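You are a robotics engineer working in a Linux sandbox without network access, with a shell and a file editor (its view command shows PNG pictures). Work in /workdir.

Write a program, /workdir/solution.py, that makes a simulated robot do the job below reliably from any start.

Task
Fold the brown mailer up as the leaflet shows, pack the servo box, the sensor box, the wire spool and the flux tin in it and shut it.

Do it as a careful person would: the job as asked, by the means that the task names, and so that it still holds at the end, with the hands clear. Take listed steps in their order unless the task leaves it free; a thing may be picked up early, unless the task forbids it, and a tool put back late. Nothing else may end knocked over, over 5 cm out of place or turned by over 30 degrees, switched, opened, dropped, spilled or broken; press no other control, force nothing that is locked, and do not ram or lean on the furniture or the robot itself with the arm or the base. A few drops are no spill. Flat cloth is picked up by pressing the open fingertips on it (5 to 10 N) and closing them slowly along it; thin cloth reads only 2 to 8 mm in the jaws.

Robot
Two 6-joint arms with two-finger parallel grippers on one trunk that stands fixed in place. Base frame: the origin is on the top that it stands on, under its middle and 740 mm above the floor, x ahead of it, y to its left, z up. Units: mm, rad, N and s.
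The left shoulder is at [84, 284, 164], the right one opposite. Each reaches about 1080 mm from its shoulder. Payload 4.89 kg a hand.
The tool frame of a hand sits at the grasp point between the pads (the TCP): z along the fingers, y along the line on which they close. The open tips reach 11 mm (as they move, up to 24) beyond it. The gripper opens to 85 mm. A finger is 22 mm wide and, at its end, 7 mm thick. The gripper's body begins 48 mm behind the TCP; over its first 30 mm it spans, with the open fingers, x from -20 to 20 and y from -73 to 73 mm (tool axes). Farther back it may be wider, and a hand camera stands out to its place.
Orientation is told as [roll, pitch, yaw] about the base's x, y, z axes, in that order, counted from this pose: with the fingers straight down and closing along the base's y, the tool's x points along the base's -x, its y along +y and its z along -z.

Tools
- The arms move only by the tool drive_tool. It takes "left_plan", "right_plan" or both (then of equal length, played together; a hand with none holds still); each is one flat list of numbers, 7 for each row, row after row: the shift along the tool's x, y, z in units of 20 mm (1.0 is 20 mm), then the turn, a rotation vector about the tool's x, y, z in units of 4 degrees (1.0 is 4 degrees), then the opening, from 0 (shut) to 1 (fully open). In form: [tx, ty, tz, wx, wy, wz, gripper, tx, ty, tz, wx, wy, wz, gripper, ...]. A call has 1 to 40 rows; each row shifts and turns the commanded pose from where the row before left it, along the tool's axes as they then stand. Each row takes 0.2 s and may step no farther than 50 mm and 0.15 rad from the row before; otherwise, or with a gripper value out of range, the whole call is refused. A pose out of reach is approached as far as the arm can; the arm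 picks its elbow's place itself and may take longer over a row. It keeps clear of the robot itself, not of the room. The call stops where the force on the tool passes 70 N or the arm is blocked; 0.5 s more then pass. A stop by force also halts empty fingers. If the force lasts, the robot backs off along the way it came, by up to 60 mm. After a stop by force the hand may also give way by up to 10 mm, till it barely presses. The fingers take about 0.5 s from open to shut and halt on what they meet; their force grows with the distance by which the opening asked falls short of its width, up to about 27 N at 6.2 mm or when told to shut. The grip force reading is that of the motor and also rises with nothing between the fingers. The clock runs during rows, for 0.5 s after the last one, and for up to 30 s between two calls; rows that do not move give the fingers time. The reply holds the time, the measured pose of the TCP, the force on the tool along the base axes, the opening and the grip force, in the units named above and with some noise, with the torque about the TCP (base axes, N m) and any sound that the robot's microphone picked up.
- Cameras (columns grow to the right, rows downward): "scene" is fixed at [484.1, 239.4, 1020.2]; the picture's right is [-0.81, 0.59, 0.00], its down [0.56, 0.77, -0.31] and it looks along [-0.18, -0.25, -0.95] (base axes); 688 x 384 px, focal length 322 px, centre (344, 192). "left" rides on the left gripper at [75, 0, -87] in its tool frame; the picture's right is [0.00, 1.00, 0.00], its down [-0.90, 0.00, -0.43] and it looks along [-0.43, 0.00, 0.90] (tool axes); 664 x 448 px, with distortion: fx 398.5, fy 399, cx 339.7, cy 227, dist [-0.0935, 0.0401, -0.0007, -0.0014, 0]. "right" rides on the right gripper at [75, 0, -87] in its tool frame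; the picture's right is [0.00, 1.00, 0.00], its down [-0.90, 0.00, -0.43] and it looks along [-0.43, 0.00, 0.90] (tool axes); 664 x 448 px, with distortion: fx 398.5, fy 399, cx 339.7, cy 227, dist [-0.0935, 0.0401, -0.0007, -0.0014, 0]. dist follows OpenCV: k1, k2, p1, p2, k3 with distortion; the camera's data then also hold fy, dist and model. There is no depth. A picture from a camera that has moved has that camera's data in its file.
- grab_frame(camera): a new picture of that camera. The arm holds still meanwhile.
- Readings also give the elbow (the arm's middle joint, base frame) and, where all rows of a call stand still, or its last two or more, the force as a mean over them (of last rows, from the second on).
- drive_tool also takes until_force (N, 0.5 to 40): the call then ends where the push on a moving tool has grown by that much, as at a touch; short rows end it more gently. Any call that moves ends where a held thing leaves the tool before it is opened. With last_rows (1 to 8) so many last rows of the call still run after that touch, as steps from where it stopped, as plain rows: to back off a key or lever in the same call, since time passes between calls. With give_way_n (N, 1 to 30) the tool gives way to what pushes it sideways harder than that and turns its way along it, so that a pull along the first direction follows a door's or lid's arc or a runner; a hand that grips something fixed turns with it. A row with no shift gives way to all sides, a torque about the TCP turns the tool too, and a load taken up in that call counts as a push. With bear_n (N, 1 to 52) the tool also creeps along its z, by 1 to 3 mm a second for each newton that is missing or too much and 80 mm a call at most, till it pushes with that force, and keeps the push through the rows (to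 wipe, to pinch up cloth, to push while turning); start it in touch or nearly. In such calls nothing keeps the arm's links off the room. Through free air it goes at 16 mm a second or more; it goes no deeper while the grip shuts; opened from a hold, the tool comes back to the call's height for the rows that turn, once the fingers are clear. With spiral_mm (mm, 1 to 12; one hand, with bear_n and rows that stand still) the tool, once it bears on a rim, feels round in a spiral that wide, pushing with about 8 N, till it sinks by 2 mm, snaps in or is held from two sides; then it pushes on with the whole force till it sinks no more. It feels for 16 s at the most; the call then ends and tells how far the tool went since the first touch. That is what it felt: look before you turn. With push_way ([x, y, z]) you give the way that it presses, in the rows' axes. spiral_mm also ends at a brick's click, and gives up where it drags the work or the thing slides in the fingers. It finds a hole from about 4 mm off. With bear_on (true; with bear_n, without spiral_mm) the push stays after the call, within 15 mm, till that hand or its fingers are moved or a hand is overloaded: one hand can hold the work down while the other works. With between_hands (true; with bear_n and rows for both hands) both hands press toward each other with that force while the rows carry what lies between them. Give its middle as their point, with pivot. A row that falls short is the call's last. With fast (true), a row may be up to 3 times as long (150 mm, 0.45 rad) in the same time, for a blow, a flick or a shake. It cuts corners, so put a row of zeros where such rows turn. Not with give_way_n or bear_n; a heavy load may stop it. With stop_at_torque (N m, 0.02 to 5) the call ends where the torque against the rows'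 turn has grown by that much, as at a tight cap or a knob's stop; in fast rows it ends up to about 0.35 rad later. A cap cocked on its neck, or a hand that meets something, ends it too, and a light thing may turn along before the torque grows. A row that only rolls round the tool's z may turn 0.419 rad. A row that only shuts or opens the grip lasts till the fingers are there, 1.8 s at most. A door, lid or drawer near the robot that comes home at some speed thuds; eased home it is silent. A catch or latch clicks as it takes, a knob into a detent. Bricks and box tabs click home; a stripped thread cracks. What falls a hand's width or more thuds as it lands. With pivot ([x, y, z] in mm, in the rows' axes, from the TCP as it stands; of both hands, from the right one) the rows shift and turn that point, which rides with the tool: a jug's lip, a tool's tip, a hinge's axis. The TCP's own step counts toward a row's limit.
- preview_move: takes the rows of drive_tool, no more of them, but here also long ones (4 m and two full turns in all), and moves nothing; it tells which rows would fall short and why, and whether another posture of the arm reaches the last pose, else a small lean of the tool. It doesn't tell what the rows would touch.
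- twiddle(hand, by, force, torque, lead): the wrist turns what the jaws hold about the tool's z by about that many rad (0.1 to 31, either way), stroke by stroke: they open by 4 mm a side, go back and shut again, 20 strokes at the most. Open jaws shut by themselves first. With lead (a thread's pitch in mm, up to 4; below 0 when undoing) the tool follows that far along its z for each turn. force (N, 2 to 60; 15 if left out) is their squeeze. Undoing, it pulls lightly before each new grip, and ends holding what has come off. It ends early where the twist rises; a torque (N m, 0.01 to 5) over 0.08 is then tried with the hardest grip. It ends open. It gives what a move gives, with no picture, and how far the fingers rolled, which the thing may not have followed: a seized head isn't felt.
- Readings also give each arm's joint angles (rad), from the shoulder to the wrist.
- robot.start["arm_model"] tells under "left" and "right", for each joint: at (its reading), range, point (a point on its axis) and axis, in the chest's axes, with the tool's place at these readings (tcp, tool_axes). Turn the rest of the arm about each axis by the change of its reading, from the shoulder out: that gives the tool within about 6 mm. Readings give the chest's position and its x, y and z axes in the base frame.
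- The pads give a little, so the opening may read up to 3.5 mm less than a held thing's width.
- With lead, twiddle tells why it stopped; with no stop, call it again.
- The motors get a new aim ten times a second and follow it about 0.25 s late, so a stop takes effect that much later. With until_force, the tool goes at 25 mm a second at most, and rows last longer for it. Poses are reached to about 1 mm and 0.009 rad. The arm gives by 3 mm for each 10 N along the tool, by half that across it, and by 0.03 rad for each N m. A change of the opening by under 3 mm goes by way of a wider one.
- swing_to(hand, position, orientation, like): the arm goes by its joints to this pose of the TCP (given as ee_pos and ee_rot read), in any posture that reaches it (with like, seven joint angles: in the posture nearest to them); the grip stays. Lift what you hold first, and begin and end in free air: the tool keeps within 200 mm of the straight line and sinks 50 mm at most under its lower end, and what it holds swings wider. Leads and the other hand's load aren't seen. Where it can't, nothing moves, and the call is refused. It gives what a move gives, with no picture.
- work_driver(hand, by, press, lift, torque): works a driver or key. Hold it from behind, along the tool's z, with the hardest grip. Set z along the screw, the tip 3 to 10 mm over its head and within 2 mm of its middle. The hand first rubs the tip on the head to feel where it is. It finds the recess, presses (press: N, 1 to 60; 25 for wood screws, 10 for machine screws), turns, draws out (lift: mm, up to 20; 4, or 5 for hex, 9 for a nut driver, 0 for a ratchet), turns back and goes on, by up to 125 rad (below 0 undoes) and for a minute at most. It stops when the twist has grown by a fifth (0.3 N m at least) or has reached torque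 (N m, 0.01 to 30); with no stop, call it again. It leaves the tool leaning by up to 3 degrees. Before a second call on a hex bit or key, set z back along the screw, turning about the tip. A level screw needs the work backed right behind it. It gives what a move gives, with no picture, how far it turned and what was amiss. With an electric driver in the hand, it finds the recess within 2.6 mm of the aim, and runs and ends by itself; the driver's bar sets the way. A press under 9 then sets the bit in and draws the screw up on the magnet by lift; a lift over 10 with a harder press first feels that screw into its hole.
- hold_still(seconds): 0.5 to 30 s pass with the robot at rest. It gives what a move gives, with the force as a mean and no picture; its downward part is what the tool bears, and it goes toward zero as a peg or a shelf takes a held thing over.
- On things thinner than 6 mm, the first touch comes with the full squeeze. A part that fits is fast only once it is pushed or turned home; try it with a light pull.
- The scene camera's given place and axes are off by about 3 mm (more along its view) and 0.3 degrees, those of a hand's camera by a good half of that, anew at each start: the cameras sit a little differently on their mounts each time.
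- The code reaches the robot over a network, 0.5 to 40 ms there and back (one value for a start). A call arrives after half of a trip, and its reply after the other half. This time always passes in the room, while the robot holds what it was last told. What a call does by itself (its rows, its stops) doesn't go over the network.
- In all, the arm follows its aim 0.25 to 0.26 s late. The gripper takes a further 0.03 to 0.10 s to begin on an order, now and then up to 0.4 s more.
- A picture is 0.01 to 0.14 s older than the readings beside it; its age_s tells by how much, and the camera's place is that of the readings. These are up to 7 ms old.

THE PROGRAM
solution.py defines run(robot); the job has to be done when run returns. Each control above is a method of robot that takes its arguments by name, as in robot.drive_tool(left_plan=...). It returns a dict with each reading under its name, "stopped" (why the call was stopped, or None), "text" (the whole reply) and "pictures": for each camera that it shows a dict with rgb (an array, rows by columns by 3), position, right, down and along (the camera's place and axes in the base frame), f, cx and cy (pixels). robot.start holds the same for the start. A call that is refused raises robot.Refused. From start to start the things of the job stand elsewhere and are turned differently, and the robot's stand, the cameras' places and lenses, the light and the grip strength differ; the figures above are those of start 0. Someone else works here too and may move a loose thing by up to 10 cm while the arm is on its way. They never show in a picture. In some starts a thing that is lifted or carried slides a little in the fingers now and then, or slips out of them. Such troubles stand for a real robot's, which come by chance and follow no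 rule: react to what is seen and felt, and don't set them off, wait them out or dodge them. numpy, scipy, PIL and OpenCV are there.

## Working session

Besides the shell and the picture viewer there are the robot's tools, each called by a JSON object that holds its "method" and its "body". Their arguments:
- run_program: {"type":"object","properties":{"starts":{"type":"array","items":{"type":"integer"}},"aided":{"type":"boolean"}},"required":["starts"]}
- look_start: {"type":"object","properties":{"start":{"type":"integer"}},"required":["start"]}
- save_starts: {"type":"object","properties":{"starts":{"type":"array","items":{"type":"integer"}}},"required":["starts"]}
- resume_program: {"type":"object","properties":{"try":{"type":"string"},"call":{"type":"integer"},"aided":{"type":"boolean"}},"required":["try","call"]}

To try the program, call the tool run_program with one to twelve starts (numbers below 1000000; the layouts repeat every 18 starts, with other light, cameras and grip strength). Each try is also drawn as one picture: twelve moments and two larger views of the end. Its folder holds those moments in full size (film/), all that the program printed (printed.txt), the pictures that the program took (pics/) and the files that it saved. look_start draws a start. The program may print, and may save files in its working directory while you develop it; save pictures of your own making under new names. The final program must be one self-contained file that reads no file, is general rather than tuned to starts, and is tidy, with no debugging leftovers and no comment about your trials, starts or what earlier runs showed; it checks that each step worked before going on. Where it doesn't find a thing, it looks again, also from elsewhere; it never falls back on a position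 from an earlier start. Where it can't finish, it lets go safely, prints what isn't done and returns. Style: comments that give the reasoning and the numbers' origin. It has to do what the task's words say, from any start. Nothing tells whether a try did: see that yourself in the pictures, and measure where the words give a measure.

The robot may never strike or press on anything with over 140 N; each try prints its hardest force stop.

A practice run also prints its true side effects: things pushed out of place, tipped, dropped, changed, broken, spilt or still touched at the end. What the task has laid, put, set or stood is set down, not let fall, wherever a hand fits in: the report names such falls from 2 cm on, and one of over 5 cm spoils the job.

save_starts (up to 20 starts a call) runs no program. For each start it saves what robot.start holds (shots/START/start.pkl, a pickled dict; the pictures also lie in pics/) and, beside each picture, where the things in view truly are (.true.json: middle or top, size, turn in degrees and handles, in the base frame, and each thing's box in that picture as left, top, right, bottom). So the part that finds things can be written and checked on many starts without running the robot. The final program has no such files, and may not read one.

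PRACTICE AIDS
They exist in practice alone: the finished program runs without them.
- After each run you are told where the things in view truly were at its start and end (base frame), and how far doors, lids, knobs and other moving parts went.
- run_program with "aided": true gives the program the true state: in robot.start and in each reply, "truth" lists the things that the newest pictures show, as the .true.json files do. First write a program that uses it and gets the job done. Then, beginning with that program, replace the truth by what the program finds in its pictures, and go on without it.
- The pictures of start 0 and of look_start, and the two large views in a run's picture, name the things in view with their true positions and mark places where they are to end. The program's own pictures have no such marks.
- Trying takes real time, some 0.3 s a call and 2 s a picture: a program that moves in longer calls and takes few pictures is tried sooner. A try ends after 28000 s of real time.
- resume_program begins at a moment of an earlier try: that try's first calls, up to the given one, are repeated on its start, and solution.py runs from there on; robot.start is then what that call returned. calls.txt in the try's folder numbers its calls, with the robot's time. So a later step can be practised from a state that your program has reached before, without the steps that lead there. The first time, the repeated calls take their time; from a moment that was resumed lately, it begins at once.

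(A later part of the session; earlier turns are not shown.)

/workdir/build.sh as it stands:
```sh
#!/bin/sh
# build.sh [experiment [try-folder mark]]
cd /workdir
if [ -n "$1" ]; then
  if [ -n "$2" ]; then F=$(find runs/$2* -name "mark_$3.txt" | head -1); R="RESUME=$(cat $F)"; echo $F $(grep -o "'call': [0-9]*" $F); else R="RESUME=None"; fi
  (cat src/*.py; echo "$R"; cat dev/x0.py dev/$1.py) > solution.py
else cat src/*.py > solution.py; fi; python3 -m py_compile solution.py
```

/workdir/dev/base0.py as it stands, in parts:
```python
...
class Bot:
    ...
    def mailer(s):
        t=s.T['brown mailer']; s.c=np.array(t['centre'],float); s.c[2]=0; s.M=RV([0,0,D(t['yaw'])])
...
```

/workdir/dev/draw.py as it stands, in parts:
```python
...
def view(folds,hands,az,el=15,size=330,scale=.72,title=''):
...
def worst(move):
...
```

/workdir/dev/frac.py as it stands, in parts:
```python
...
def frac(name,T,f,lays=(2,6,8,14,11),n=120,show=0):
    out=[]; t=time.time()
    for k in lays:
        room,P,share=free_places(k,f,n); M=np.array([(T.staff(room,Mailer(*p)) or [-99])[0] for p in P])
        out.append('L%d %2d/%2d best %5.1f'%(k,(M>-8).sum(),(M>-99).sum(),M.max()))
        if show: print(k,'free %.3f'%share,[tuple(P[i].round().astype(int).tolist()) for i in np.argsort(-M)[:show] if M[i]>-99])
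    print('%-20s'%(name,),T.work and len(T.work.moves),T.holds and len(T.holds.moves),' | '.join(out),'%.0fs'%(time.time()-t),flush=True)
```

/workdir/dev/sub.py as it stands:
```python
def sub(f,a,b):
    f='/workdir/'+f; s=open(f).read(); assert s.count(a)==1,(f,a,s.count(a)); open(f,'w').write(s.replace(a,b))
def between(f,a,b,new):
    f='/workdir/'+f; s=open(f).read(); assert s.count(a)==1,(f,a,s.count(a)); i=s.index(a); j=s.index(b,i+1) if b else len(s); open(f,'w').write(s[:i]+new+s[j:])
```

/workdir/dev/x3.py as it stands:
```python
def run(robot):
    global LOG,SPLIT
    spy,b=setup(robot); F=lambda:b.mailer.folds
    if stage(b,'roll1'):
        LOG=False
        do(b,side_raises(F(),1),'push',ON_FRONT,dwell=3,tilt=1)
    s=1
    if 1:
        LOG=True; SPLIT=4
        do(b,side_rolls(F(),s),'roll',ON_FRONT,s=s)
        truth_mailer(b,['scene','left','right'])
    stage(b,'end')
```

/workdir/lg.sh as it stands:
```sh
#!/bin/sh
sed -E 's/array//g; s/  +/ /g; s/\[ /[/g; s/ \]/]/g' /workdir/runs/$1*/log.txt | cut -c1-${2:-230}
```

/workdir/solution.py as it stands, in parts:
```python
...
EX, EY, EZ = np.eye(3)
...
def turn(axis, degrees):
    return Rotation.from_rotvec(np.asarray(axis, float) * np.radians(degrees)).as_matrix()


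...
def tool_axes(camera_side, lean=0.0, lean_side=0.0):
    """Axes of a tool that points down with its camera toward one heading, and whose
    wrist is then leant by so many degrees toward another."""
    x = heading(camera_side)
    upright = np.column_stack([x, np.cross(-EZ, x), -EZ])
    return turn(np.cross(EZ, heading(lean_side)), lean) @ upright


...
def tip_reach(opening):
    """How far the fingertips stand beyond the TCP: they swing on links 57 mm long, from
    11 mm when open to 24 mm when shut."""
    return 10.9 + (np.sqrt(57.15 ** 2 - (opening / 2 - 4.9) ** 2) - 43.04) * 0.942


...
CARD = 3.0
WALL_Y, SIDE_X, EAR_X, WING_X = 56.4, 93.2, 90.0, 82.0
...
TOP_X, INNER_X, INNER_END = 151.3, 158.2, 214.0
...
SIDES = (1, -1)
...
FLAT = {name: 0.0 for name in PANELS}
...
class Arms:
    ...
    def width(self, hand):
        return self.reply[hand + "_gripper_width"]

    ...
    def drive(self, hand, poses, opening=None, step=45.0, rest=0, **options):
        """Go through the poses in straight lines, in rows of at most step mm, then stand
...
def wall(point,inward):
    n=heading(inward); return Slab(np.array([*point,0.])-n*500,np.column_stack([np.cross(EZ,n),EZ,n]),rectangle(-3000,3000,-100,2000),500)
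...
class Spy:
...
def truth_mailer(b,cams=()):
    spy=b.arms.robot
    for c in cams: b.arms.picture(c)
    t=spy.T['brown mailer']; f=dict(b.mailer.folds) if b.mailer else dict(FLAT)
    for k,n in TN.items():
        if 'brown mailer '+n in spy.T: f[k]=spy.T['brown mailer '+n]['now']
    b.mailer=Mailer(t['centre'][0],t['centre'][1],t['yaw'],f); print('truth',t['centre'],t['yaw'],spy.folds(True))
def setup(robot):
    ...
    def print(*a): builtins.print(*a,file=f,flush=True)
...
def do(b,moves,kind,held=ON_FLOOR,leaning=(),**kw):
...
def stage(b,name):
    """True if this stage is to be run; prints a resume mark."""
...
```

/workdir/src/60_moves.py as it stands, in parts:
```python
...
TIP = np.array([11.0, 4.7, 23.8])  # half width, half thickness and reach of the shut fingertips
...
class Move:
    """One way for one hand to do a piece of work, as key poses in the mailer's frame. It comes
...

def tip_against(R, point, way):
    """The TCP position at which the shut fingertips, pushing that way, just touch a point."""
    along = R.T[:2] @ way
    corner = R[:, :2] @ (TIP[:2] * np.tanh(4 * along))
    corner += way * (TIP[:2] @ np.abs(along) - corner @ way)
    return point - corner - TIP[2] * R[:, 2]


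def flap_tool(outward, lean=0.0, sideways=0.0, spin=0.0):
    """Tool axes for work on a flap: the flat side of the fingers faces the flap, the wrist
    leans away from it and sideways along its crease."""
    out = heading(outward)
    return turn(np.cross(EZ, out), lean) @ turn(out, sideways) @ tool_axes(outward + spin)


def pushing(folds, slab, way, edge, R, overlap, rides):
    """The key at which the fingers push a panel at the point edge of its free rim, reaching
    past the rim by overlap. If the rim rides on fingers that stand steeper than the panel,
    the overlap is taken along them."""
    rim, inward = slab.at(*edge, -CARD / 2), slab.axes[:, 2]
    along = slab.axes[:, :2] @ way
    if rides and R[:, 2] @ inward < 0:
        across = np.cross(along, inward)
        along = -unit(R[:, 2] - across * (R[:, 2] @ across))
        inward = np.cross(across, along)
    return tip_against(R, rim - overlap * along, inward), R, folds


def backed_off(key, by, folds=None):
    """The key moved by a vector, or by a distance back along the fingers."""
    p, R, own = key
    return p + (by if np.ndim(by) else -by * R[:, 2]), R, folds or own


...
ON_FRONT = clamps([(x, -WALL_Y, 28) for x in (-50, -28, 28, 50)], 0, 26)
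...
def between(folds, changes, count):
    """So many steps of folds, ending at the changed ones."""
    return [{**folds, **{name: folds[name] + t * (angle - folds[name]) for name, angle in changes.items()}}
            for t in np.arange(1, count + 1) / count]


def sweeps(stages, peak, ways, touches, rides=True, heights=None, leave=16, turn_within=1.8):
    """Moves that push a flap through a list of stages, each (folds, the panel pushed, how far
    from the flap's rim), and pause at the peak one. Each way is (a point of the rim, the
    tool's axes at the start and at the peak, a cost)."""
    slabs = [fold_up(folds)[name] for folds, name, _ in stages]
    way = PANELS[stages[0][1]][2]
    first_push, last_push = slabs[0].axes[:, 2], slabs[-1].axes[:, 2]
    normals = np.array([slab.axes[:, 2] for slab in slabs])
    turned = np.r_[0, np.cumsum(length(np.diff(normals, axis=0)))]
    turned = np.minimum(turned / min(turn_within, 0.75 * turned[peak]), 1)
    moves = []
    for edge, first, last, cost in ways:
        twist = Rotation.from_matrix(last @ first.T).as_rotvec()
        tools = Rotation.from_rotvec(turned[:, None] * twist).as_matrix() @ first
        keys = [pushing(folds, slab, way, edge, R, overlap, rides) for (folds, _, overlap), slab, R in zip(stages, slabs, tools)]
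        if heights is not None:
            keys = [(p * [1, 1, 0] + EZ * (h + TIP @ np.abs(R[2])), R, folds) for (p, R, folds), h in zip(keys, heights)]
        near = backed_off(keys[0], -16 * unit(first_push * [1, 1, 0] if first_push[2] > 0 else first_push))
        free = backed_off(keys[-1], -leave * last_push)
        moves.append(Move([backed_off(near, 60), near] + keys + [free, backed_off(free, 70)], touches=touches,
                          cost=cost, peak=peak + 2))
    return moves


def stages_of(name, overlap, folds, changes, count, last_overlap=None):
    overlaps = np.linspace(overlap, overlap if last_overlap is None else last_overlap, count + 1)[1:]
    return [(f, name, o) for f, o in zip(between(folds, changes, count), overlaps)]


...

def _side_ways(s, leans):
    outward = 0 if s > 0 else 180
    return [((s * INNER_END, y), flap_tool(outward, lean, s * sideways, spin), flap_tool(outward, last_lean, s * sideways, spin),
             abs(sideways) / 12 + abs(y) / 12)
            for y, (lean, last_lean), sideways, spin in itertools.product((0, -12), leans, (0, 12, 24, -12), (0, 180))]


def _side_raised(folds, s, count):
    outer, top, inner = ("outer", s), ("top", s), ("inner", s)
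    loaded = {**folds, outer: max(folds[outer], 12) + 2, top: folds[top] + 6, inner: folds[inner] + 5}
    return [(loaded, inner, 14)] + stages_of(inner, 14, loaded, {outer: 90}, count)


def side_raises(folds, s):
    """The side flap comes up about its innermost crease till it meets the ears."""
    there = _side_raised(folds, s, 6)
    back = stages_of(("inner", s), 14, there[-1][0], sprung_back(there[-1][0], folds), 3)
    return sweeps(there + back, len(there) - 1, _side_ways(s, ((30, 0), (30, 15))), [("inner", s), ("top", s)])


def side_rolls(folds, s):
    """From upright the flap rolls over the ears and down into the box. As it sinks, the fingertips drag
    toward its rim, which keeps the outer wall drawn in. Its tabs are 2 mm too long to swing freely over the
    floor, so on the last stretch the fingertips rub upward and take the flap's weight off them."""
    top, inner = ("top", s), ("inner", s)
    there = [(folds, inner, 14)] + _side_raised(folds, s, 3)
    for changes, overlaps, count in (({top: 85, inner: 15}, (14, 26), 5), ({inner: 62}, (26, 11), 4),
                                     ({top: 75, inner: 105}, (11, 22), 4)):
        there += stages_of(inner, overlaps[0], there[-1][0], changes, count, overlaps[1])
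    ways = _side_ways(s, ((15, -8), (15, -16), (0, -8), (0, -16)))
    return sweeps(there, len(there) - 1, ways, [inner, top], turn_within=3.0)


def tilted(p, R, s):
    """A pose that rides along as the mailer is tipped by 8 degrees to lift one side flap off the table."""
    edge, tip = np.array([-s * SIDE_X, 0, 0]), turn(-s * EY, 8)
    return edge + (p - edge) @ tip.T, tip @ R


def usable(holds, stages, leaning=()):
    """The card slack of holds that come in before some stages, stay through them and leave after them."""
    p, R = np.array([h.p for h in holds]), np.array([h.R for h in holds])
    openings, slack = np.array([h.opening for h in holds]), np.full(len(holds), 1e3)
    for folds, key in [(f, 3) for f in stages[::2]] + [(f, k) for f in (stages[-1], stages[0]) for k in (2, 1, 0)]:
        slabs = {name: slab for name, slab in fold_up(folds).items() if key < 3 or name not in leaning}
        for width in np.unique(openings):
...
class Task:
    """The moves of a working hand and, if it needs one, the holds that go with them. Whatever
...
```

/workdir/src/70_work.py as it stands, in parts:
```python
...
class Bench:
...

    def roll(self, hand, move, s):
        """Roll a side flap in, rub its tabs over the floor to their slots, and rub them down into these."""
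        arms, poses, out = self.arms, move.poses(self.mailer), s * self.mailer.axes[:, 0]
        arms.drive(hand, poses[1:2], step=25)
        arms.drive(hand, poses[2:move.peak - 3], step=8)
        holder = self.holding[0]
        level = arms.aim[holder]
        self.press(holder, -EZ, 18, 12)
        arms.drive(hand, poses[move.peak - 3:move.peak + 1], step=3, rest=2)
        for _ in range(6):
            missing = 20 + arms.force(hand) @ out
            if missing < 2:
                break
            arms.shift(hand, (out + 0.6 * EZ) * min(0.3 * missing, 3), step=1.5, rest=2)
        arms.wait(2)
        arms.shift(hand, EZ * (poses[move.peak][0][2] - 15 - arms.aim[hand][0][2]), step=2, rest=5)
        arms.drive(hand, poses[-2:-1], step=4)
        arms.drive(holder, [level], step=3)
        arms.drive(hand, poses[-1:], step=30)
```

```bash
cd /workdir && ./lg.sh 027 200 | head -60; ./lg.sh 024 200 | head -40
```

```text
== STAGE back 39
task 0.3s 1.0s (-2.0, 'right', ([4.9, 266.7, 68.2]), ([-20.8, 0. , -97.8]), (([-30. , 174.8, 25.2]), ([0. , 25.9, -96.6])))
truth [322.0, -146.0, 2.0] 96.0 front?=86 fe+?=-11 fe-?=-11
 #49 r t111 [4.4 294.9 28.4] F [0.4 -0. -0.3] w0.0 front?=86 fe+?=-11 fe-?=-11 H [4. 0.7 28.2] [0. 0.] 96.0 
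 #50 r t112 [6.2 294.4 24.3] F [0.5 0.9 3.7] w0.0 front?=86 fe+?=-11 fe-?=-11 H [3.6 1.1 28.] [0. 0.] 96.0 
 #51 r t114 [6.4 288.3 24.1] F [-1. 4.5 8.2] w0.0 front?=86 fe+?=-11 fe-?=-11 H [3.3 1.7 28.7] [0. 0.] 96.0 
 #52 r t115 [6.5 287.7 24.1] F [-0.8 4.5 7.7] w0.0 front?=86 fe+?=-11 fe-?=-11 H [3.5 0.5 28.6] [0. 0.] 96.0 
 #53 r t116 [6.5 287.2 24.2] F [-0.3 4.8 4.7] w0.0 front?=86 fe+?=-11 fe-?=-11 H [3.9 1.1 28.2] [0. 0.] 96.0 
 #54 r t117 [6.5 287.2 24.4] F [4.5 10.9 4.3] w0.0 front?=86 fe+?=-11 fe-?=-11 H [2.4 1.1 28.5] [0. 0.] 96.0 
 #55 r t125 [6.2 264. 65.2] F [-0.1 -0.1 0.1] w0.0 front?=86 tuck=2 fe+?=-11 fe-?=-11 H [2.7 -0.6 28.5] [0. 0.] 96.0 
 #56 r t127 [5.5 294.5 108.1] F [0.4 0.6 0.] w0.0 front?=86 tuck=2 fe+?=-11 fe-?=-11 H [3.1 -0.5 28.1] [0. 0.] 96.0 
 #57 r t129 [5.1 294.2 28.2] F [0.6 0.2 -0.4] w0.0 front?=86 tuck=2 fe+?=-11 fe-?=-11 H [3. 0.1 28.5] [0. 0.] 96.0 
 #58 r t130 [6.5 294.6 24.3] F [-0.2 0.2 3.5] w0.0 front?=86 tuck=2 fe+?=-11 fe-?=-11 H [3.4 -0.5 27.1] [0. 0.] 96.0 
 #59 r t131 [6.5 288.1 24.2] F [-0.5 -0.4 0.3] w0.0 front?=86 tuck=2 fe+?=-11 fe-?=-11 H [3.6 -1.4 28.4] [0. 0.] 96.0 
 #60 r t133 [6.6 286.9 24.3] F [-0.4 1.8 3.5] w0.0 front?=86 tuck=2 fe+?=-11 fe-?=-11 H [3.4 -0.5 28.] [0. 0.] 96.0 
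 #61 r t134 [6.6 286.4 24.4] F [1. 9.4 1.5] w0.0 front?=86 tuck=2 fe+?=-11 fe-?=-11 H [3.2 -0.3 27.3] [0. 0.] 96.0 
 #62 r t135 [6.4 286.2 24.3] F [3. 11.8 1.2] w0.0 front?=86 tuck=2 fe+?=-11 fe-?=-11 H [3.3 -2.2 28.3] [0. 0.] 96.0 
 #63 r t136 [6.4 286.2 24.3] F [3.2 11.3 0.9] w0.0 front?=86 tuck=2 fe+?=-11 fe-?=-11 H [2.9 -1.2 27.9] [-1. 0.1] 96.0 
 #64 r t137 [6.4 285.7 24.4] F [1.7 13.4 1.6] w0.0 front?=86 tuck=2 fe+?=-11 fe-?=-11 H [3.2 -3.7 28.4] [-1.1 -0.9] 96.0 
 #65 r t145 [6.9 262.7 64.6] F [-0.6 6.7 3.7] w0.0 front?=86 tuck=57 fe+?=-11 fe-?=-11 H [2.9 -3.1 28.2] [-1.1 -0.9] 96.0 
 #66 r t147 [5.8 295.4 108.2] F [0. -0.5 -0.1] w0.0 front?=86 tuck=29 fe+?=-11 fe-?=-11 H [3. -4.5 28.3] [-1.1 -0.9] 96.0 
truth [323.0, -147.0, 2.0] 96.0 front=86 tuck=29 fe+?=-11 fe-?=-11
slid [323. -147. 96.] [298. -197. -44.]
truth [298.0, -197.0, 2.0] -44.0 front=89 tuck?=29 fe+=-11 fe-=-11
task 0.7s 46.9s (-0.8, 'left', ([-0. , 282.1, 34.3]), ([0., 0., -100.]), (([-185., -10., 23.]), ([0., 0., -100.])))
truth [298.0, -197.0, 2.0] -44.0 front=86 tuck=29 fe+=-11 fe-=-11
truth [298.0, -197.0, 2.0] -44.0 front=86 back=42 lid=0 tuck=29 fe+?=-11 fe-=-11 t-=0 i-=0
== STAGE over 97
slid [298. -197. -44.] [298. -147. -124.]
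truth [299.0, -148.0, 2.0] -124.0 front=90 back=38 lid?=0 tuck?=29 fe+=-11 fe-=-11 t-=0 i-=0
task 0.4s 42.0s (-2.6, 'right', ([-35. , 210.8, 169.3]), ([-0. , -42.3, -90.6]), (([40. , -9.4, 25.8]), ([0. , 46.9, -88.3])))
truth [300.0, -149.0, 2.0] -124.0 front=86 back=38 tuck=29 fe+=-11 fe-=-11 t-?=0 i-?=0
 #116 r t272 [-35.1 227. 170.3] F [0.2 0. 0.2] w0.0 front=86 back=38 tuck=29 fe+=-11 fe-=-11 t-?=0 i-?=0 H [-1.6 -10. 28.8] [0. 0.] -124.0 
 #117 r t273 [-35. 191.9 179.7] F [-0.6 -0. 0.1] w0.0 front=86 back=49 lid=0 tuck=29 fe+=-11 fe-?=-11 t-?=0 i-?=0 H [-1.1 -9.1 27.7] [0. 0.] -124.0 
 #118 r t275 [-35.2 155.5 201.] F [0.8 0.6 -0.7] w0.0 front=86 back=60 lid=2 tuck=29 fe+=-11 fe-?=-11 t-?=0 i-?=0 H [-1.3 -9. 27.5] [0. 0.] -124.0 
 #119 r t277 [-35.4 112.6 214.4] F [-0.5 0.6 -0.6] w0.0 front=86 back=71 lid=4 tuck=29 fe+=-11 fe-?=-11 t-?=0 i-?=0 H [-1.4 -8.9 26.6] [0. 0.] -124.0 
 #120 r t278 [-36.3 68.5 217.] F [-0. 0.2 -0.3] w0.0 front=86 back=83 lid=6 tuck=30 fe+=-11 fe-?=-11 t-?=0 i-?=0 H [-2.1 -9. 28.2] [0. 0.] -124.0 
 #121 r t280 [-35.9 24.5 211.2] F [-0.6 0.2 -0.2] w0.0 front=86 back=94 lid=7 tuck=32 fe+=-11 fe-?=-11 t-?=0 i-?=0 H [-1.9 -9.2 28.1] [0. 0.] -124.0 
 #122 r t282 [-35.1 49.4 177.9] F [-1.2 2.9 3.] w0.0 front=86 back=94 lid=8 tuck=29 fe+=-11 fe-?=-11 t-?=0 i-?=0 H [-1.8 -8. 27.1] [0. 0.] -124.0 
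 #123 r t283 [-35.6 56.3 148.5] F [-0.5 2.1 1.3] w0.0 front=86 back=96 lid=5 tuck=29 fe+=-11 fe-?=-11 t-?=0 i-?=0 H [-1.1 -7.5 28.4] [0. 0.] -124.0 
 #124 r t285 [-36.3 65.3 102.9] F [-1.4 2.2 0.8] w0.0 front=86 back=98 lid=2 tuck=29 fe+=-11 fe-?=-11 t-?=0 i-?=0 H [-1. -5.6 26.6] [0. 0.] -124.0 
 #125 r t287 [-36. 65.7 61.3] F [2.9 8. 3.9] w0.0 front=86 back=106 lid=-10 tuck?=29 fe+=-11 fe-?=-11 t-?=0 i-?=0 H [-0.9 -6. 27.2] [0. 0.] -124.0 
 #126 r t288 [-35.9 43.9 48.] F [1.1 14.3 7.3] w0.0 front=86 back=137 lid=-56 tuck?=29 fe+=-10 be+=-4 fe-?=-11 be-=-4 t-?=0 i-?=0 H [-1.8 -7.3 27.4] [0. 0.] -123.0 
 #127 r t289 [-36.1 43.2 48.9] F [0.2 2.6 6.9] w0.0 front=86 back=134 lid=-53 tuck?=29 fe+=-10 be+=-1 o+=0 fe-?=-11 be-=-1 o-=0 t-?=0 i-?=0 H [-0.3 -2. 0.5] [0. -3.6] -122.0 stopped in row 2 (left hansed: can't read /workdir/runs/024*/log.txt: No such file or directory
```

```bash
cd /workdir && ./lg.sh 028 220 | head -40; ls runs/024*; cat runs/024*/printed.txt | cut -c1-200 | head -40
```

```text
== STAGE over 97
task 0.4s 0.5s (-6.7, 'left', ([-1.6, 211.6, 168.9]), ([-0. , -42.3, -90.6]), (([43.1, -19.4, 29.]), ([-12.9, 22.4, -96.6])))
truth [299.0, -199.0, 2.0] -44.0 front=86 back=41 lid?=0 tuck=29 fe+=-11 fe-=-11 t-?=0 i-?=0
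 #105 l t238 [0.9 228.4 169.3] F [-0.3 0.1 -0.1] w0.0 front=86 back=41 lid=0 tuck=29 fe+=-11 fe-?=-11 t-?=0 i-?=0 H [-3.7 -7.6 33.4] [0. 0.] -44.0 
 #106 l t240 [0.8 171.2 192.1] F [0.3 1.3 -0.1] w0.0 front=86 back=56 lid=2 tuck=29 fe+=-11 fe-?=-11 t-?=0 i-?=0 H [-4. -8.3 34.] [0. 0.] -44.0 
 #107 l t242 [-0.7 118.5 209.9] F [0.4 1.1 -0.2] w0.0 front=86 back=71 lid=4 tuck=29 fe+=-11 fe-?=-11 w-=0 t-?=0 i-?=0 H [-4.2 -7.3 32.8] [0. 0.] -44.0 
 #108 l t244 [-0.6 60.3 214.8] F [-0.1 0.5 1.4] w0.0 front=86 back=84 lid=6 tuck=31 fe+=-11 fe-?=-11 w-=0 t-?=0 i-?=0 H [-3.2 -7.7 33.4] [-0.7 0.7] -44.0 
 #109 l t246 [-2.6 79.1 173.9] F [0.4 0.6 0.4] w0.0 front=86 back=87 lid=6 tuck=29 fe+=-11 fe-?=-11 w-=0 t-?=0 i-?=0 H [-2.9 -6.8 33.6] [-0.7 0.7] -44.0 
 #110 l t248 [-1.1 78. 113.6] F [-1.5 1.4 -0.7] w0.0 front=86 back=90 lid=5 tuck=29 fe+=-11 fe-?=-11 w-=0 t-?=0 i-?=0 H [-3.3 -6.9 32.6] [-0.7 0.7] -44.0 
 #111 l t251 [-1. 71.9 57.9] F [-0. 3.3 1.3] w0.0 front=86 back=102 tuck?=29 fe+=-11 fe-?=-11 be-=0 w-=0 t-?=0 i-?=0 H [-3. -7.4 33.4] [-0.7 0.7] -44.0 
 #112 l t253 [2.2 39.4 49.2] F [-12. 17.3 15.5] w0.0 front=86 back=140 lid=-54 tuck?=29 fe+=-11 be+=-9 fe-?=-11 be-=-9 w-=0 t-?=0 i-?=0 H [-3.2 -9.1 32.] [0. 0.] -44.0 
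 #113 l t253 [2.2 38.9 48.1] F [-10.4 16. 14.3] w0.0 front=86 back=141 lid=-57 tuck?=29 fe+=-11 be+=-14 fe-?=-11 be-=-14 w-=0 t-?=0 i-?=0 H [-2.9 -9.5 31.8] [0. 0.] -44.0 
 #114 l t264 [3. 38.1 47.8] F [-8.1 14.3 12.4] w0.0 front=86 back=143 lid=-59 tuck?=29 fe+=-11 be+=-19 fe-?=-11 be-=-19 w-=0 t-?=0 i-?=0 H [-0.9 -8.5 31.5] [0. 0.] -44.0 
 #115 l t266 [-1.5 65.6 103.4] F [0.3 0.8 -0.8] w0.0 front=86 back=111 lid=-27 tuck=22 fe+=-11 be+=-7 fe-?=-11 be-?=-19 t-?=0 i-?=0 H [-1.5 -7.5 32.1] [0. 0.] -44.0 
 #116 l t268 [0.7 120.6 147.1] F [-0.2 0.5 -0.8] w0.0 front=86 back=91 lid=-27 tuck=22 fe+=-10 be+=-7 fe-?=-11 be-?=-19 t-?=0 i-?=0 H [-1.6 -6.8 32.3] [0. 0.] -44.0 
 #117 l t270 [0.5 181. 104.7] F [0.4 0.9 0.4] w0.0 front=86 back=80 lid=-27 tuck=22 fe+=-10 be+=-7 fe-?=-11 be-?=-19 t-?=0 i-?=0 H [-1.5 -7.2 32.3] [0. 0.] -44.0 
 #118 l t272 [1.1 230.2 153.2] F [0.2 -1.1 -0.4] w0.0 front=86 back=80 lid=-27 tuck=22 fe+=-10 be+=-7 fe-?=-11 be-?=-19 t-?=0 i-?=0 H [-1.3 -6.3 32.1] [0. 0.] -44.0 
truth [299.0, -199.0, 2.0] -44.0 front=86 back=80 lid=-27 tuck=22 fe+=-10 be+=-7 fe-?=-11 be-?=-19 t-?=0 i-?=0
truth [299.0, -199.0, 2.0] -44.0 front=86 back=80 lid=-27 tuck=22 fe+=-10 be+=-7 fe-=-10 be-?=-19 t-?=0 i-?=0
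== STAGE ears1 123
task 0.2s 0.2s (-3.7, 'right', ([142.1, 77.6, 44.4]), ([-64.3, 0. , -76.6]), (([28. , -56.4, 51.8]), ([0., 0., -100.])))
truth [298.0, -199.0, 2.0] -44.0 front=90 back=77 lid=-28 tuck?=22 fe+=-10 be+=-7 fe-=-10 be-=-7 t-?=0 i-?=0
 #130 r t289 [139.8 96.2 41.9] F [-0. 1.2 0.9] w0.2 front=90 back=76 lid=-28 tuck?=22 fe+=-10 be+=-7 fe-=-10 be-=-7 t-?=0 i-?=0 H [-0.1 -0.8 -0.3] [0. 0.] -44.0 
 #131 r t291 [136.7 51.4 44.9] F [0.7 0.3 -0.5] w0.2 front=90 back=88 lid=-28 tuck?=22 fe+=-10 be+=31 fe-=-10 be-=-7 t-?=0 i-?=0 H [-0.8 -1.3 -0.4] [0. 0.] -44.0 
 #132 r t293 [106.1 17.9 42.4] F [0.7 0.4 0.2] w0.2 front=90 back=90 lid=-28 tuck?=22 fe+=-10 be+=103 fe-=-10 be-=-7 t-?=0 i-?=0 H [-0.9 -0.3 0.] [0. 0.] -44.0 
 #133 r t295 [75.8 31.2 37.4] F [0.5 -1.5 0.3] w0.2 front=90 back=77 lid=-28 tuck=23 fe+=-10 be+=151 fe-=-10 be-?=-7 t-?=0 i-?=0 H [-0.9 1.4 0.3] [0. 0.] -44.0 
 #134 r t306 [75.8 31.2 37.4] F [0.5 -0.4 0.3] w0.2 front=89 back=73 lid=-28 tuck?=23 fe+=-10 be+=149 fe-=-10 be-=-7 t-?=0 i-?=0 H [-1.6 0.4 -0.1] [0. 0.] -44.0 
 #135 r t308 [131.3 18.1 32.8] F [0.3 0.4 -0.2] w0.2 front=90 back=73 lid=-28 tuck?=23 fe+=-10 be+=88 fe-=-10 be-=-7 t-?=0 i-?=0 H [-0.3 -0.6 1.3] [0. 0.] -44.0 
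 #136 r t309 [175.5 17.9 86.9] F [-0.3 -0.3 -0.5] w0.2 front=90 back=73 lid=-28 tuck?=23 fe+=-10 be+=88 fe-=-10 be-=-7 t-?=0 i-?=0 H [-0.6 -0.5 0.8] [0. 0.] -44.0 
truth [298.0, -199.0, 2.0] -44.0 front=90 back=73 lid=-28 tuck?=23 fe+=-10 be+=88 fe-=-10 be-=-7 t-?=0 i-?=0
task 0.2s 0.2s (-4.8, 'right', ([137. , -76.9, 45.5]), ([-46.9, 0. , -88.3]), (([21.8, -56.4, 51.]), ([25.9, 0. , -96.6])))
truth [298.0, -200.0, 2.0] -44.0 front=89 back=72 lid=-29 tuck?=23 fe+=-10 be+=88 fe-=-10 be-=-7 i-?=0
 #147 r t330 [134.6 -90.2 45.7] F [-0.3 0.4 0.] w0.2 front=89 back=72 lid=-29 tuck?=23 fe+=-10 be+=88 fe-=-10 be-=-7 i-?=0 H [-0.4 -1.1 -0.1] [0. 0.] -44.0 
 #148 r t333 [135.7 -48.1 45.4] F [-0.6 -0.4 0.2] w0.2 front=89 back=72 lid=-29 tuck?=23 fe+=32 be+=88 fe-=-10 be-=-7 i-?=0 H [0.2 1. 0.8] [-0.7 0.7] -44.0 
 #149 r t335 [109.5 -8.4 45.2] F [0.1 0.2 -0.4] w0.2 front=89 back=72 lid=-29 tuck?=23 fe+=91 be+=88 fe-=-10 be-=-7 i-?=0 H [0.1 0.8 0.1] [-0.7 -0.7] -44.0 
 #150 r t337 [73.6 -22.9 38.6] F [0.7 0.4 0.7] w0.2 front=89 back=72 lid=-29 tuck?=23 fe+=145 be+=88 fe-=-10 be-=-7 i-?=0 H [-0.8 0.4 0.5] [0. 0.] -44.0 
 #151 r t348 [73.8 -22.9 38.5] F [0.4 0.5 -0.] w0.2 front=89 back=72 lid=-29 tuck?=23 fe+=145 be+=88 fe-=-10 be-=-7 i-?=0 H [-0. -0.7 -0.2] [0. 0.] -44.0 
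 #152 r t350 [128.4 -9.2 34.3] F [-0.3 -0.6 0.7] w0.2 front=89 back=72 lid=-29 tuck?=23 fe+=86 be+=88 fe-=-10 be-=-7 i-?=0 H [0.6 0.2 0.] [0. 0.] -44.0 
 #153 r t351 [161.1 -8.5 98.2] F [-0.1 -0.4 -0.6] w0.2 front=89 back=72 lid=-29 tuck?=23 fe+=86 be+=88 fe-=-10 be-=-7 i-?=0 H [-0.1 0.6 0.6] [0. 0.] -44.0 
truth [298.0, -200.0, 2.0] -44.0 front=89 back=72 lid=-29 tuck?=23 fe+=86 be+=88 fe-=-10 be-=-7 i-?=0
calls.txt
film.png
mark_over.txt
printed.txt
solution.py
truth [323.0, -148.0, 2.0] 96.0 
task 40 40 772 0.2s 0.9s (np.float64(0.0), 'left', array([  55. , -105.9,   68.8]), array([   0.,    0., -100.]), (array([-27.,   0.,  23.]), array([   0.,    0., -100.])))
truth [323.0, -148.0, 2.0] 96.0 
truth [323.0, -148.0, 2.0] 96.0 front=24
== STAGE over 22
[ -50.  -123.7   34. ] [-0.   0.3 -1. ] [56.6 32.5 25.2]
130 #43 r t77 [-50.2 -44.3  59. ] F [-0.3 -3.5  1.1] w0.0 front=127 H [ 2.9  3.8 29.3] [-0.9  1.1] 96.0   
136 #44 r t78 [-50.4 -40.   56.5] F [-0.5 -2.2  3. ] w0.0 front=134 H [ 3.5  4.8 28.5] [-0.9  1.1] 96.0   
140 #45 r t79 [-49.8 -37.8  55.4] F [-1.7 -6.1  2.4] w0.0 front=136 fe+=-3 fe-=-3 H [ 4.   3.8 28.4] [-0.9  1.1] 96.0   
143 #46 r t80 [-49.8 -37.   54.5] F [ 1.7 -3.7  5.2] w0.0 front=137 fe+=-6 fe-=-6 H [ 3.6  4.5 29. ] [-0.9  1.1] 96.0   
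146 #47 r t82 [-49.9 -35.7  53.2] F [ 1.9 -5.6  5.9] w0.0 front=140 fe+=-11 fe-=-11 H [ 4.3  3.5 29.2] [-0.9  1.1] 96.0   
149 #48 r t83 [-49.8 -34.2  51.6] F [ 1.6 -7.2  6.6] w0.0 front=142 fe+=-16 fe-=-16 H [ 3.4  3.8 27.9] [-0.9  1.1] 96.0   
152 #49 r t84 [-50.2 -32.8  50. ] F [ 0.6 -8.5  7.6] w0.0 front=145 fe+=-23 fe-=-23 H [ 4.   3.1 29.8] [-0.9  1.1] 96.0   
155 #50 r t85 [-49.8 -30.   49.3] F [-0.8 -8.3  8. ] w0.0 front=147 fe+=-27 fe-=-27 H [ 3.9  3.1 28.5] [-1.8  2.2] 95.0   
 #51 r t96 [-50.  -29.6  49.3] F [-1.1 -7.7  7.6] w0.0 front=147 fe+=-28 fe-=-28 H [ 2.7  4.1 27.3] [-1.8  2.2] 95.0   
140 #52 r t97 [-49.  -37.2  54. ] F [ 0.4 -0.7  2.1] w0.0 front=136 fe+=-13 fe-=-13 H [ 2.7  2.8 27.7] [-1.8  2.2] 95.0   
125 #53 r t99 [-50.1 -48.1  59.9] F [ 0.5 -0.9  1.1] w0.0 front=121 fe+=-13 fe-=-13 H [ 3.   2.2 28.4] [-1.8  2.2] 95.0   
110 #54 r t100 [-50.7 -58.6  66.1] F [ 0.2 -1.1  0.2] w0.0 front=105 fe+=-13 fe-=-13 H [ 3.7  2.8 28.8] [-1.8  2.2] 95.0   
100 #55 r t102 [-50.1 -66.6  68. ] F [ 0.3 -0.7  0. ] w0.0 front=95 fe+=-13 fe-=-13 H [ 3.3  4.4 28. ] [-1.8  2.2] 95.0   
92 #56 r t103 [-50.9 -72.   67.9] F [ 0.1 -0.2 -0.1] w0.0 front=89 fe+=-13 fe-=-13 H [ 2.7  2.9 28.5] [-1.8  2.2] 95.0   
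86 #57 r t104 [-51.6 -76.5  67.4] F [0.1 0.  0.3] w0.0 front=87 fe+=-13 fe-=-13 H [ 2.6  3.1 28.2] [-1.8  2.2] 95.0   
80 #58 r t105 [-51.8 -81.8  66.6] F [-0.  0. -0.] w0.0 front=87 fe+=-13 fe-=-13 H [ 3.7  2.4 28.2] [-1.8  2.2] 95.0   
70 #59 r t106 [-50.9 -90.1  64.5] F [ 0.2 -0.2 -0.2] w0.0 front=87 fe+=-13 fe-=-13 H [ 3.4  3.4 27.9] [-1.8  2.2] 95.0   
 #61 r t112 [-50.9 -90.1  64.5] F [-0.1 -0.1 -0. ] w0.0 front=87 fe+=-13 fe-=-13 H [ 3.3  2.5 28.8] [-1.8  2.2] 95.0   
```

```bash
cd /workdir && export OMP_NUM_THREADS=1 OPENBLAS_NUM_THREADS=1 && python3 - <<'E'
import sys; sys.path[:0]=['dev']
from sub import *
between('src/60_moves.py','def tip_against','def flap_tool','''def tip_against(R, point, way, opening=0.0, finger=0):
    """The TCP position at which the fingertips, pushing that way, just touch a point: both of
    them shut, or one (at plus or minus y) of the open hand."""
    along, half = R.T[:2] @ way, TIP[:2] / [1, 1 + abs(finger)]
    corner = R[:, :2] @ (half * np.tanh(4 * along))
    corner += way * (half @ np.abs(along) - corner @ way)
    return point - corner - R @ [0, finger * (opening / 2 + half[1]), tip_reach(opening)]


''')
sub('src/60_moves.py','def pushing(folds, slab, way, edge, R, overlap, rides):','def pushing(folds, slab, way, edge, R, overlap, rides, *finger):')
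sub('src/60_moves.py','rim - overlap * along, inward), R, folds','rim - overlap * along, inward, *finger), R, folds')
sub('src/60_moves.py','leave=16, turn_within=1.8):','leave=16, turn_within=1.8, opening=0.0):')
sub('src/60_moves.py','''        keys = [pushing(folds, slab, way, edge, R, overlap, rides) for (folds, _, overlap), slab, R in zip(stages, slabs, tools)]
''','''        finger = -np.sign(first[:2, 1] @ way) if opening else 0
        keys = [pushing(folds, slab, way, edge, R, overlap, rides, opening, finger)
                for (folds, _, overlap), slab, R in zip(stages, slabs, tools)]
''')
sub('src/60_moves.py','''[free, backed_off(free, 70)], touches=touches,
''','''[free, backed_off(free, 70)], opening, touches,
''')
between('src/60_moves.py','def _side_ways','def _side_raised','''def back_taps(folds, s):
    """Pushing its ears has pulled the back wall over a little; a tap on an ear's top edge rights it."""
    moves, after = [], {**folds, "back": 90}
    for camera, lean, side in itertools.product((0, 180, 30, 150, -30, -150), (0, 12, 24), (-90, -90 + 45 * s)):
        R = tool_axes(camera, lean, side)
        key = tip_against(R, np.array([s * (EAR_X + 1), 31, 55.3]), -EZ), R, after
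        above = backed_off(key, 12 * EZ, folds)
        moves.append(Move([backed_off(above, 60), above, key, above, backed_off(above, 60)], touches=[("back ear", s)],
                          cost=lean / 24, peak=2))
    return moves


''')
sub('src/60_moves.py','''    return sweeps(there + back, len(there) - 1, _side_ways(s, ((30, 0), (30, 15))), [("inner", s), ("top", s)])
''','''    ways = [((s * INNER_END, y), *[flap_tool(90 - 90 * s, lean, s * sideways, spin) for lean in (30, last_lean)],
             abs(sideways) / 12 + abs(y) / 12)
            for y, last_lean, sideways, spin in itertools.product((0, -12), (0, 15), (0, 12, 24, -12), (0, 180))]
    return sweeps(there + back, len(there) - 1, ways, [("inner", s), ("top", s)])
''')
between('src/60_moves.py','def side_rolls','def tilted','''def side_rolls(folds, s):
    """The inner finger of the open hand rolls the flap over the ears and down into the box. Pushed close to
    its creases, the flap bends at the first of them as far as it can; as it sinks, the finger drags toward
    its rim, which keeps the outer wall drawn in. Then the hand stands astride the double wall."""
    top, inner = ("top", s), ("inner", s)
    there = [(folds, inner, 14)] + _side_raised(folds, s, 3)
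    for changes, overlaps, count in (({top: 92, inner: 14}, (14, 28), 5), ({top: 97, inner: 56}, (28, 8), 5)):
        there += stages_of(inner, overlaps[0], there[-1][0], changes, count, overlaps[1])
    ways = [((s * INNER_END, y), *[turn(EX, sideways) @ tool_axes(camera, lean, 90 - 90 * s) for lean in (first_lean, 0)],
             abs(sideways) / 12 + abs(y) / 12)
            for y, first_lean, sideways, camera in itertools.product((0, -10), (30, 20), (0, 10, 20, -10), (90, -90))]
    moves = []
    for move in sweeps(there, len(there) - 1, ways, [], turn_within=3.3, opening=ROLL_OPENING):
        keys, R = list(zip(move.p, move.R, move.folds))[:move.peak + 1], move.R[-1]
        home = {**keys[-1][2], top: 90, inner: 90}
        tips = [np.array([s * (SIDE_X + CARD / 2 + 1 - width / 2), move.p[move.peak, 1] + TIP[2] * R[1, 2],
                          CARD + 1.5 + TIP[0] * abs(R[2, 0])]) - tip_reach(width) * R[:, 2] for width in (ASTRIDE, 11)]
        keys += [(tips[0], R, keys[-1][2]), (tips[1], R, home)]
        moves.append(Move(keys + [backed_off(keys[-1], 3), backed_off(keys[-1], 75)],
                          [ROLL_OPENING] * (move.peak + 1) + [ASTRIDE, 11, ASTRIDE, ASTRIDE],
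                          [("outer", s), top, inner, ("front ear", s), ("back ear", s)], move.cost, peak=move.peak))
    return moves


''')
sub('src/60_moves.py','def back_taps','''ROLL_OPENING, ASTRIDE = 56.0, 34.0


def back_taps''')
between('src/70_work.py','    def roll',None,'''    def roll(self, hand, move, s):
        """Roll a side flap in and squeeze it against the outer wall till its tabs drop into their slots."""
        arms, poses, out = self.arms, move.poses(self.mailer), s * self.mailer.axes[:, 0]
        arms.drive(hand, poses[1:2], step=25)
        arms.drive(hand, poses[2:move.peak + 1], step=7)
        arms.drive(hand, poses[-4:-3], ASTRIDE, step=5, rest=2)
        (first, R), (last, _) = poses[-4:-2]

        def astride(width):
            return [(last + (first - last) * (width - 11) / (ASTRIDE - 11), R)]

        for asked in np.arange(ASTRIDE - 4, -3, -4):
            arms.drive(hand, astride(max(asked, arms.width(hand) - 3, 10)), asked, rest=2)
        for lift in (0, 0, 2, 2, 2, -3, -3, -2):
            arms.drive(hand, [(astride(arms.width(hand))[0][0] * [1, 1, 0] + EZ * (arms.aim[hand][0][2] + lift), R)], rest=6)
        arms.drive(hand, poses[-2:-1], ASTRIDE, rest=3)
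        arms.drive(hand, poses[-1:], step=30)
''')
open('dev/x3.py','w').write('''def run(robot):
    global LOG,SPLIT
    spy,b=setup(robot); F=lambda:b.mailer.folds
    if stage(b,'roll1'):
        LOG=False
        do(b,side_raises(F(),1),'push',ON_FRONT,dwell=3,tilt=1)
    s=1
    if 1:
        LOG=True; SPLIT=4
        do(b,back_taps(F(),s),'push',ON_FRONT)
        do(b,side_rolls(F(),s),'roll',ON_FRONT,s=s)
        truth_mailer(b,['scene','left','right'])
    stage(b,'end')
''')
E
./build.sh x3 028 A; cat > /tmp/d.py <<'E'
import sys; sys.path[:0]=['/workdir','/workdir/dev']
from solution import *
from draw import *
from frac import *
f={**FLAT,'front':86,'back':75,'lid':-29,'tuck':23}
for s in SIDES: f.update({('front ear',s):87,('back ear',s):87,('outer',s):48,('top',s):2,('inner',s):2})
T=Task(back_taps(f,1),ON_FRONT); print(T.work and len(T.work.moves),T.ideal); frac('tap',T,f,n=40)
f['back']=82
M=side_rolls(f,1); H=ON_FRONT
for m in M[:8]: print(m.R[-1][:,0].round(2),m.R[-1][:,2].round(2),worst(m))
T=Task(M,H)
print(len(M),T.work and len(T.work.moves),T.ideal,len(T.holds.moves),T.pair_slack.max())
frac('roll',T,f,n=40)
m=M[3]
for p,R,g,w in zip(m.p,m.R,m.folds,m.openings): print(p+tip_reach(w)*R[:,2]-w/2*R[:,1]*np.sign(R[0,1]),R[:,2]*100,[round(g[k,1]) for k in('outer','top','inner')])
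cv2.imwrite('/tmp/v.png',np.vstack([np.hstack([view(m.folds[k],[(m.p[k],m.R[k],m.openings[k])],90,5) for k in ks]) for ks in ((2,6,9,11),(14,16,17,18))]))
E
python3 /tmp/d.py
```

```text
runs/028_start2/mark_A.txt 'call': 159
32 -2.000552000917276
tap                  32 36 L2 24/24 best  -2.0 | L6 15/16 best  -2.0 | L8 20/21 best  -2.0 | L14 17/17 best  -2.0 | L11 29/30 best  -2.0 22s
[ 0.  1. -0.] [-0. -0. -1.] [(17, -0.5, 'lid', 31), (18, 0.3, ('wing', 1), 31), (19, 2.1, ('wing', 1), 31)]
[ 0. -1. -0.] [-0.  0. -1.] [(18, 1.6, ('inner', 1), 13), (17, 2.5, ('outer', 1), 12), (19, 13.1, ('top', 1), 21)]
[0.  1.  0.2] [ 0.   0.2 -1. ] [(18, 1.6, ('inner', 1), 12), (17, 2.5, ('outer', 1), 13), (19, 12.6, ('top', 1), 20)]
[ 0.  -1.  -0.2] [ 0.   0.2 -1. ] [(18, 1.6, ('inner', 1), 13), (17, 2.5, ('outer', 1), 12), (19, 12.6, ('top', 1), 23)]
[0.  0.9 0.3] [-0.   0.3 -0.9] [(17, 1.4, ('top', 1), 21), (18, 1.6, ('inner', 1), 12), (19, 10.4, ('top', 1), 20)]
[ 0.  -0.9 -0.3] [-0.   0.3 -0.9] [(17, 1.4, ('top', 1), 22), (18, 1.6, ('inner', 1), 13), (19, 10.4, ('top', 1), 23)]
[ 0.   1.  -0.2] [ 0.  -0.2 -1. ] [(17, -20.5, 'lid', 31), (18, -19.9, ('wing', 1), 31), (19, -18.6, ('wing', 1), 31)]
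[ 0.  -1.   0.2] [ 0.  -0.2 -1. ] [(18, 1.6, ('inner', 1), 13), (17, 2.5, ('outer', 1), 12), (19, 12.6, ('top', 1), 21)]
32 26 -4.90055200091725 12 57.3491612346768
roll                 26 12 L2  8/12 best  -4.9 | L6  3/ 6 best  -6.3 | L8  3/ 6 best  -6.5 | L14  3/ 7 best  -6.0 | L11  7/11 best  -4.9 14s
[215.6 -12.3 128.8] [-50.   15.  -85.3] [48, 2, 2]
[185.6  -3.2  77.6] [-50.   15.  -85.3] [48, 2, 2]
[169.6  -3.2  77.6] [-50.   15.  -85.3] [48, 2, 2]
[157.9  -2.7  86.2] [-45.8  15.4 -87.5] [50, 8, 7]
[136.   -1.2  98.3] [-41.4  15.8 -89.6] [63, 8, 7]
[111.9   0.5 105.1] [-37.   16.1 -91.5] [77, 8, 7]
[ 87.7   2.2 106.1] [-32.4  16.4 -93.2] [90, 8, 7]
[75.3  4.1 99.2] [-26.   16.8 -95.1] [90, 25, 8]
[66.3  5.5 89.2] [-19.6  17.  -96.6] [90, 42, 10]
[60.9  6.3 77.7] [-13.   17.2 -97.6] [90, 58, 11]
[58.2  6.5 65.9] [ -6.4  17.3 -98.3] [90, 75, 13]
[59.4  6.3 55.1] [  0.   17.4 -98.5] [90, 92, 14]
[56.7  6.  48.8] [  0.   17.4 -98.5] [90, 93, 22]
[55.7  5.6 41.6] [  0.   17.4 -98.5] [90, 94, 31]
[56.2  5.  33.7] [  0.   17.4 -98.5] [90, 95, 39]
[58.6  4.2 25.7] [  0.   17.4 -98.5] [90, 96, 48]
[62.8  3.3 17.7] [  0.   17.4 -98.5] [90, 97, 56]
[61.7  4.   6.4] [  0.   17.4 -98.5] [90, 97, 56]
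[84.7  4.   6.4] [  0.   17.4 -98.5] [90, 90, 90]
[73.2  3.3 10.6] [  0.   17.4 -98.5] [90, 90, 90]
[73.2 -9.2 81.5] [  0.   17.4 -98.5] [90, 90, 90]
```

View /tmp/v.png

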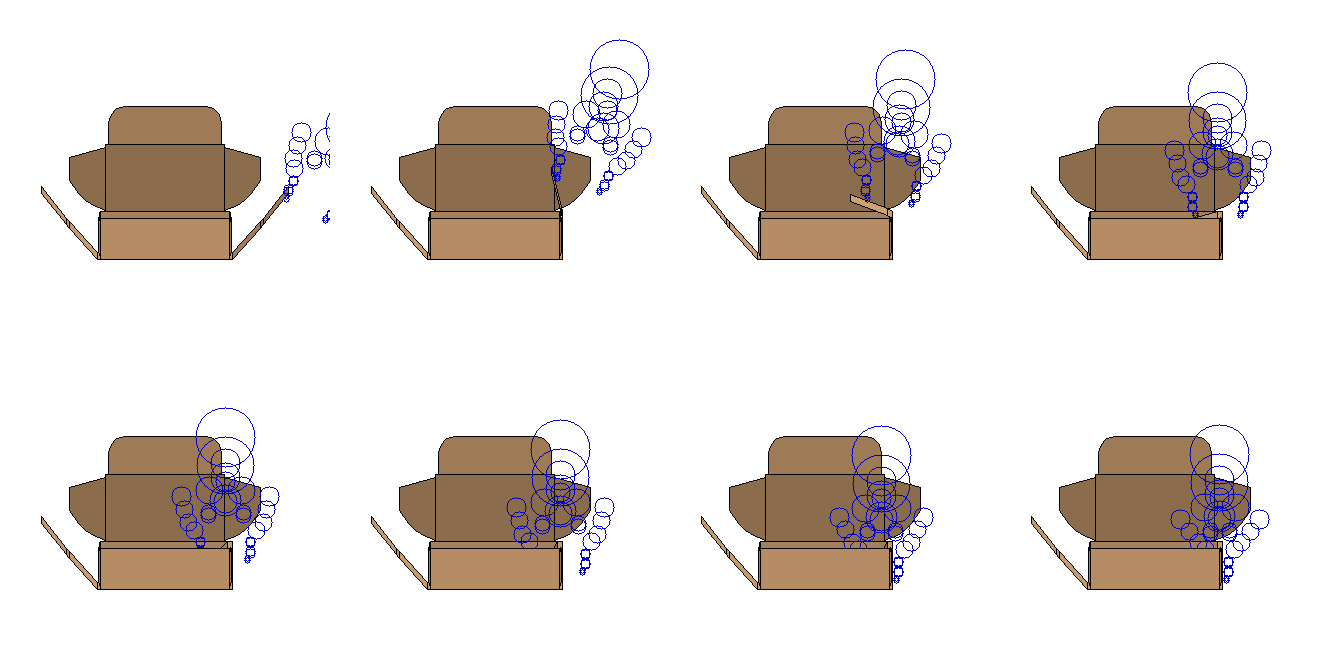

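{"method": "resume_program", "body": {"try": "runs/028_start2", "call": 159, "aided": true}}

```text
start 2: the program crashed; ended at 452 s after 51 calls; force stops 0; side effects: mailer front is still touched; mailer right side is still touched; mailer right inner is still touched; picture: runs/033_start2/film.png
truly, at the start (base frame, mm): brown mailer middle [323.0, -148.0, 2.0], turned 96.0 degrees; servo box middle [182.0, 310.0, 17.0], turned -95.0 degrees; brown mailer inside top [319.0, -149.0, 3.0], turned 96.0 degrees; sensor box middle [282.0, 203.0, 17.0], turned -105.0 degrees; wire spool middle [168.0, 221.0, 17.0], turned -99.0 degrees; flux tin middle [296.0, 292.0, 17.0], turned -79.0 degrees; packing board middle [234.0, 256.0, 4.0], turned -99.0 degrees; brown mailer right front ear middle [395.0, -26.0, 2.0], turned to -0.0 degrees (shut 90.0, open 0.0); brown mailer front wall middle [408.0, -140.0, 2.0], turned to -0.0 degrees (shut 90.0, open 0.0); brown mailer left front ear middle [418.0, -254.0, 2.0], turned to -0.0 degrees (shut 90.0, open 0.0); brown mailer right outer wall middle [311.0, -26.0, 2.0], turned to -0.0 degrees (shut 90.0, open 0.0); brown mailer right wall top middle [308.0, 6.0, 2.0], turned to 0.0 degrees (shut 90.0, open 0.0); brown mailer right inner wall middle [305.0, 38.0, 2.0], turned to 0.0 degrees (shut 90.0, open 0.0); brown mailer left outer wall middle [335.0, -270.0, 2.0], turned to -0.0 degrees (shut 90.0, open 0.0); brown mailer left wall top middle [338.0, -302.0, 2.0], turned to 0.0 degrees (shut 90.0, open 0.0); brown mailer right back ear middle [228.0, -42.0, 2.0], turned to 0.0 degrees (shut 90.0, open 0.0)
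truly, at the end (base frame, mm): brown mailer middle [304.0, -202.0, 2.0], turned -44.0 degrees; servo box middle [182.0, 310.0, 17.0], turned -95.0 degrees; brown mailer inside top [306.0, -199.0, 3.0], turned -44.0 degrees; sensor box middle [282.0, 203.0, 17.0], turned -105.0 degrees; wire spool middle [168.0, 221.0, 17.0], turned -99.0 degrees; flux tin middle [296.0, 292.0, 17.0], turned -79.0 degrees; brown mailer right inner wall middle [355.0, -252.0, 44.0], turned to 105.3 degrees (shut 90.0, open 0.0); brown mailer right outer wall middle [371.0, -268.0, 31.0], turned to 89.0 degrees (shut 90.0, open 0.0); brown mailer right front ear middle [346.0, -288.0, 30.0], turned to 89.4 degrees (shut 90.0, open 0.0); brown mailer right wall top middle [370.0, -267.0, 63.0], turned to 32.6 degrees (shut 90.0, open 0.0); brown mailer right back ear middle [397.0, -236.0, 35.0], turned to 89.1 degrees (shut 90.0, open 0.0); brown mailer front wall middle [264.0, -243.0, 30.0], turned to 89.0 degrees (shut 90.0, open 0.0); brown mailer left front ear middle [179.0, -167.0, 29.0], turned to -10.8 degrees (shut 90.0, open 0.0); brown mailer back wall middle [349.0, -155.0, 29.0], turned to 72.8 degrees (shut 90.0, open 0.0); brown mailer left outer wall middle [216.0, -117.0, 2.0], turned to 0.5 degrees (shut 90.0, open 0.0); brown mailer left wall top middle [193.0, -94.0, 2.0], turned to 0.9 degrees (shut 90.0, open 0.0)
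truly, parts that move: brown mailer right front ear turns from 90 (shut) to 0 (open) degrees: -0 at the start, -0 to 90.1 on the way, 89.4 at the end; brown mailer front wall turns from 90 (shut) to 0 (open) degrees: -0 at the start, -0 to 91 on the way, 89 at the end; brown mailer left front ear turns from 90 (shut) to 0 (open) degrees: -0 at the start, -10.9 to -0 on the way, -10.8 at the end; brown mailer right outer wall turns from 90 (shut) to 0 (open) degrees: -0 at the start, -0 to 90.4 on the way, 89 at the end; brown mailer right wall top turns from 90 (shut) to 0 (open) degrees: 0 at the start, -0.1 to 61.6 on the way, 32.6 at the end; brown mailer right inner wall turns from 90 (shut) to 0 (open) degrees: 0 at the start, 0 to 107 on the way, 105.3 at the end; brown mailer left outer wall turns from 90 (shut) to 0 (open) degrees: -0 at the start, -0 to 6.8 on the way, 0.5 at the end; brown mailer left wall top turns from 90 (shut) to 0 (open) degrees: 0 at the start, 0 to 1 on the way, 0.9 at the end
Traceback (most recent call last):
  File "solution.py", line 1331, in run
    do(b,side_rolls(F(),s),'roll',ON_FRONT,s=s)
    ~~^^^^^^^^^^^^^^^^^^^^^^^^^^^^^^^^^^^^^^^^^
  File "solution.py", line 1308, in do
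    getattr(b,kind)(hand,move,**kw); spy.log=False
    ~~~~~~~~~~~~~~~^^^^^^^^^^^^^^^^
  File "solution.py", line 1225, in roll
    arms.drive(hand, poses[-4:-3], ASTRIDE, step=5, rest=2)
    ~~~~~~~~~~^^^^^^^^^^^^^^^^^^^^^^^^^^^^^^^^^^^^^^^^^^^^^
  File "solution.py", line 483, in drive
    raise Trouble(f"the {hand} arm did not get through: {stopped or 'it fell short'}")
<run_path>.Trouble: the right arm did not get through: stopped in row 1 (right hand): the held thing left the tool; the commanded pose is now the measured one
```

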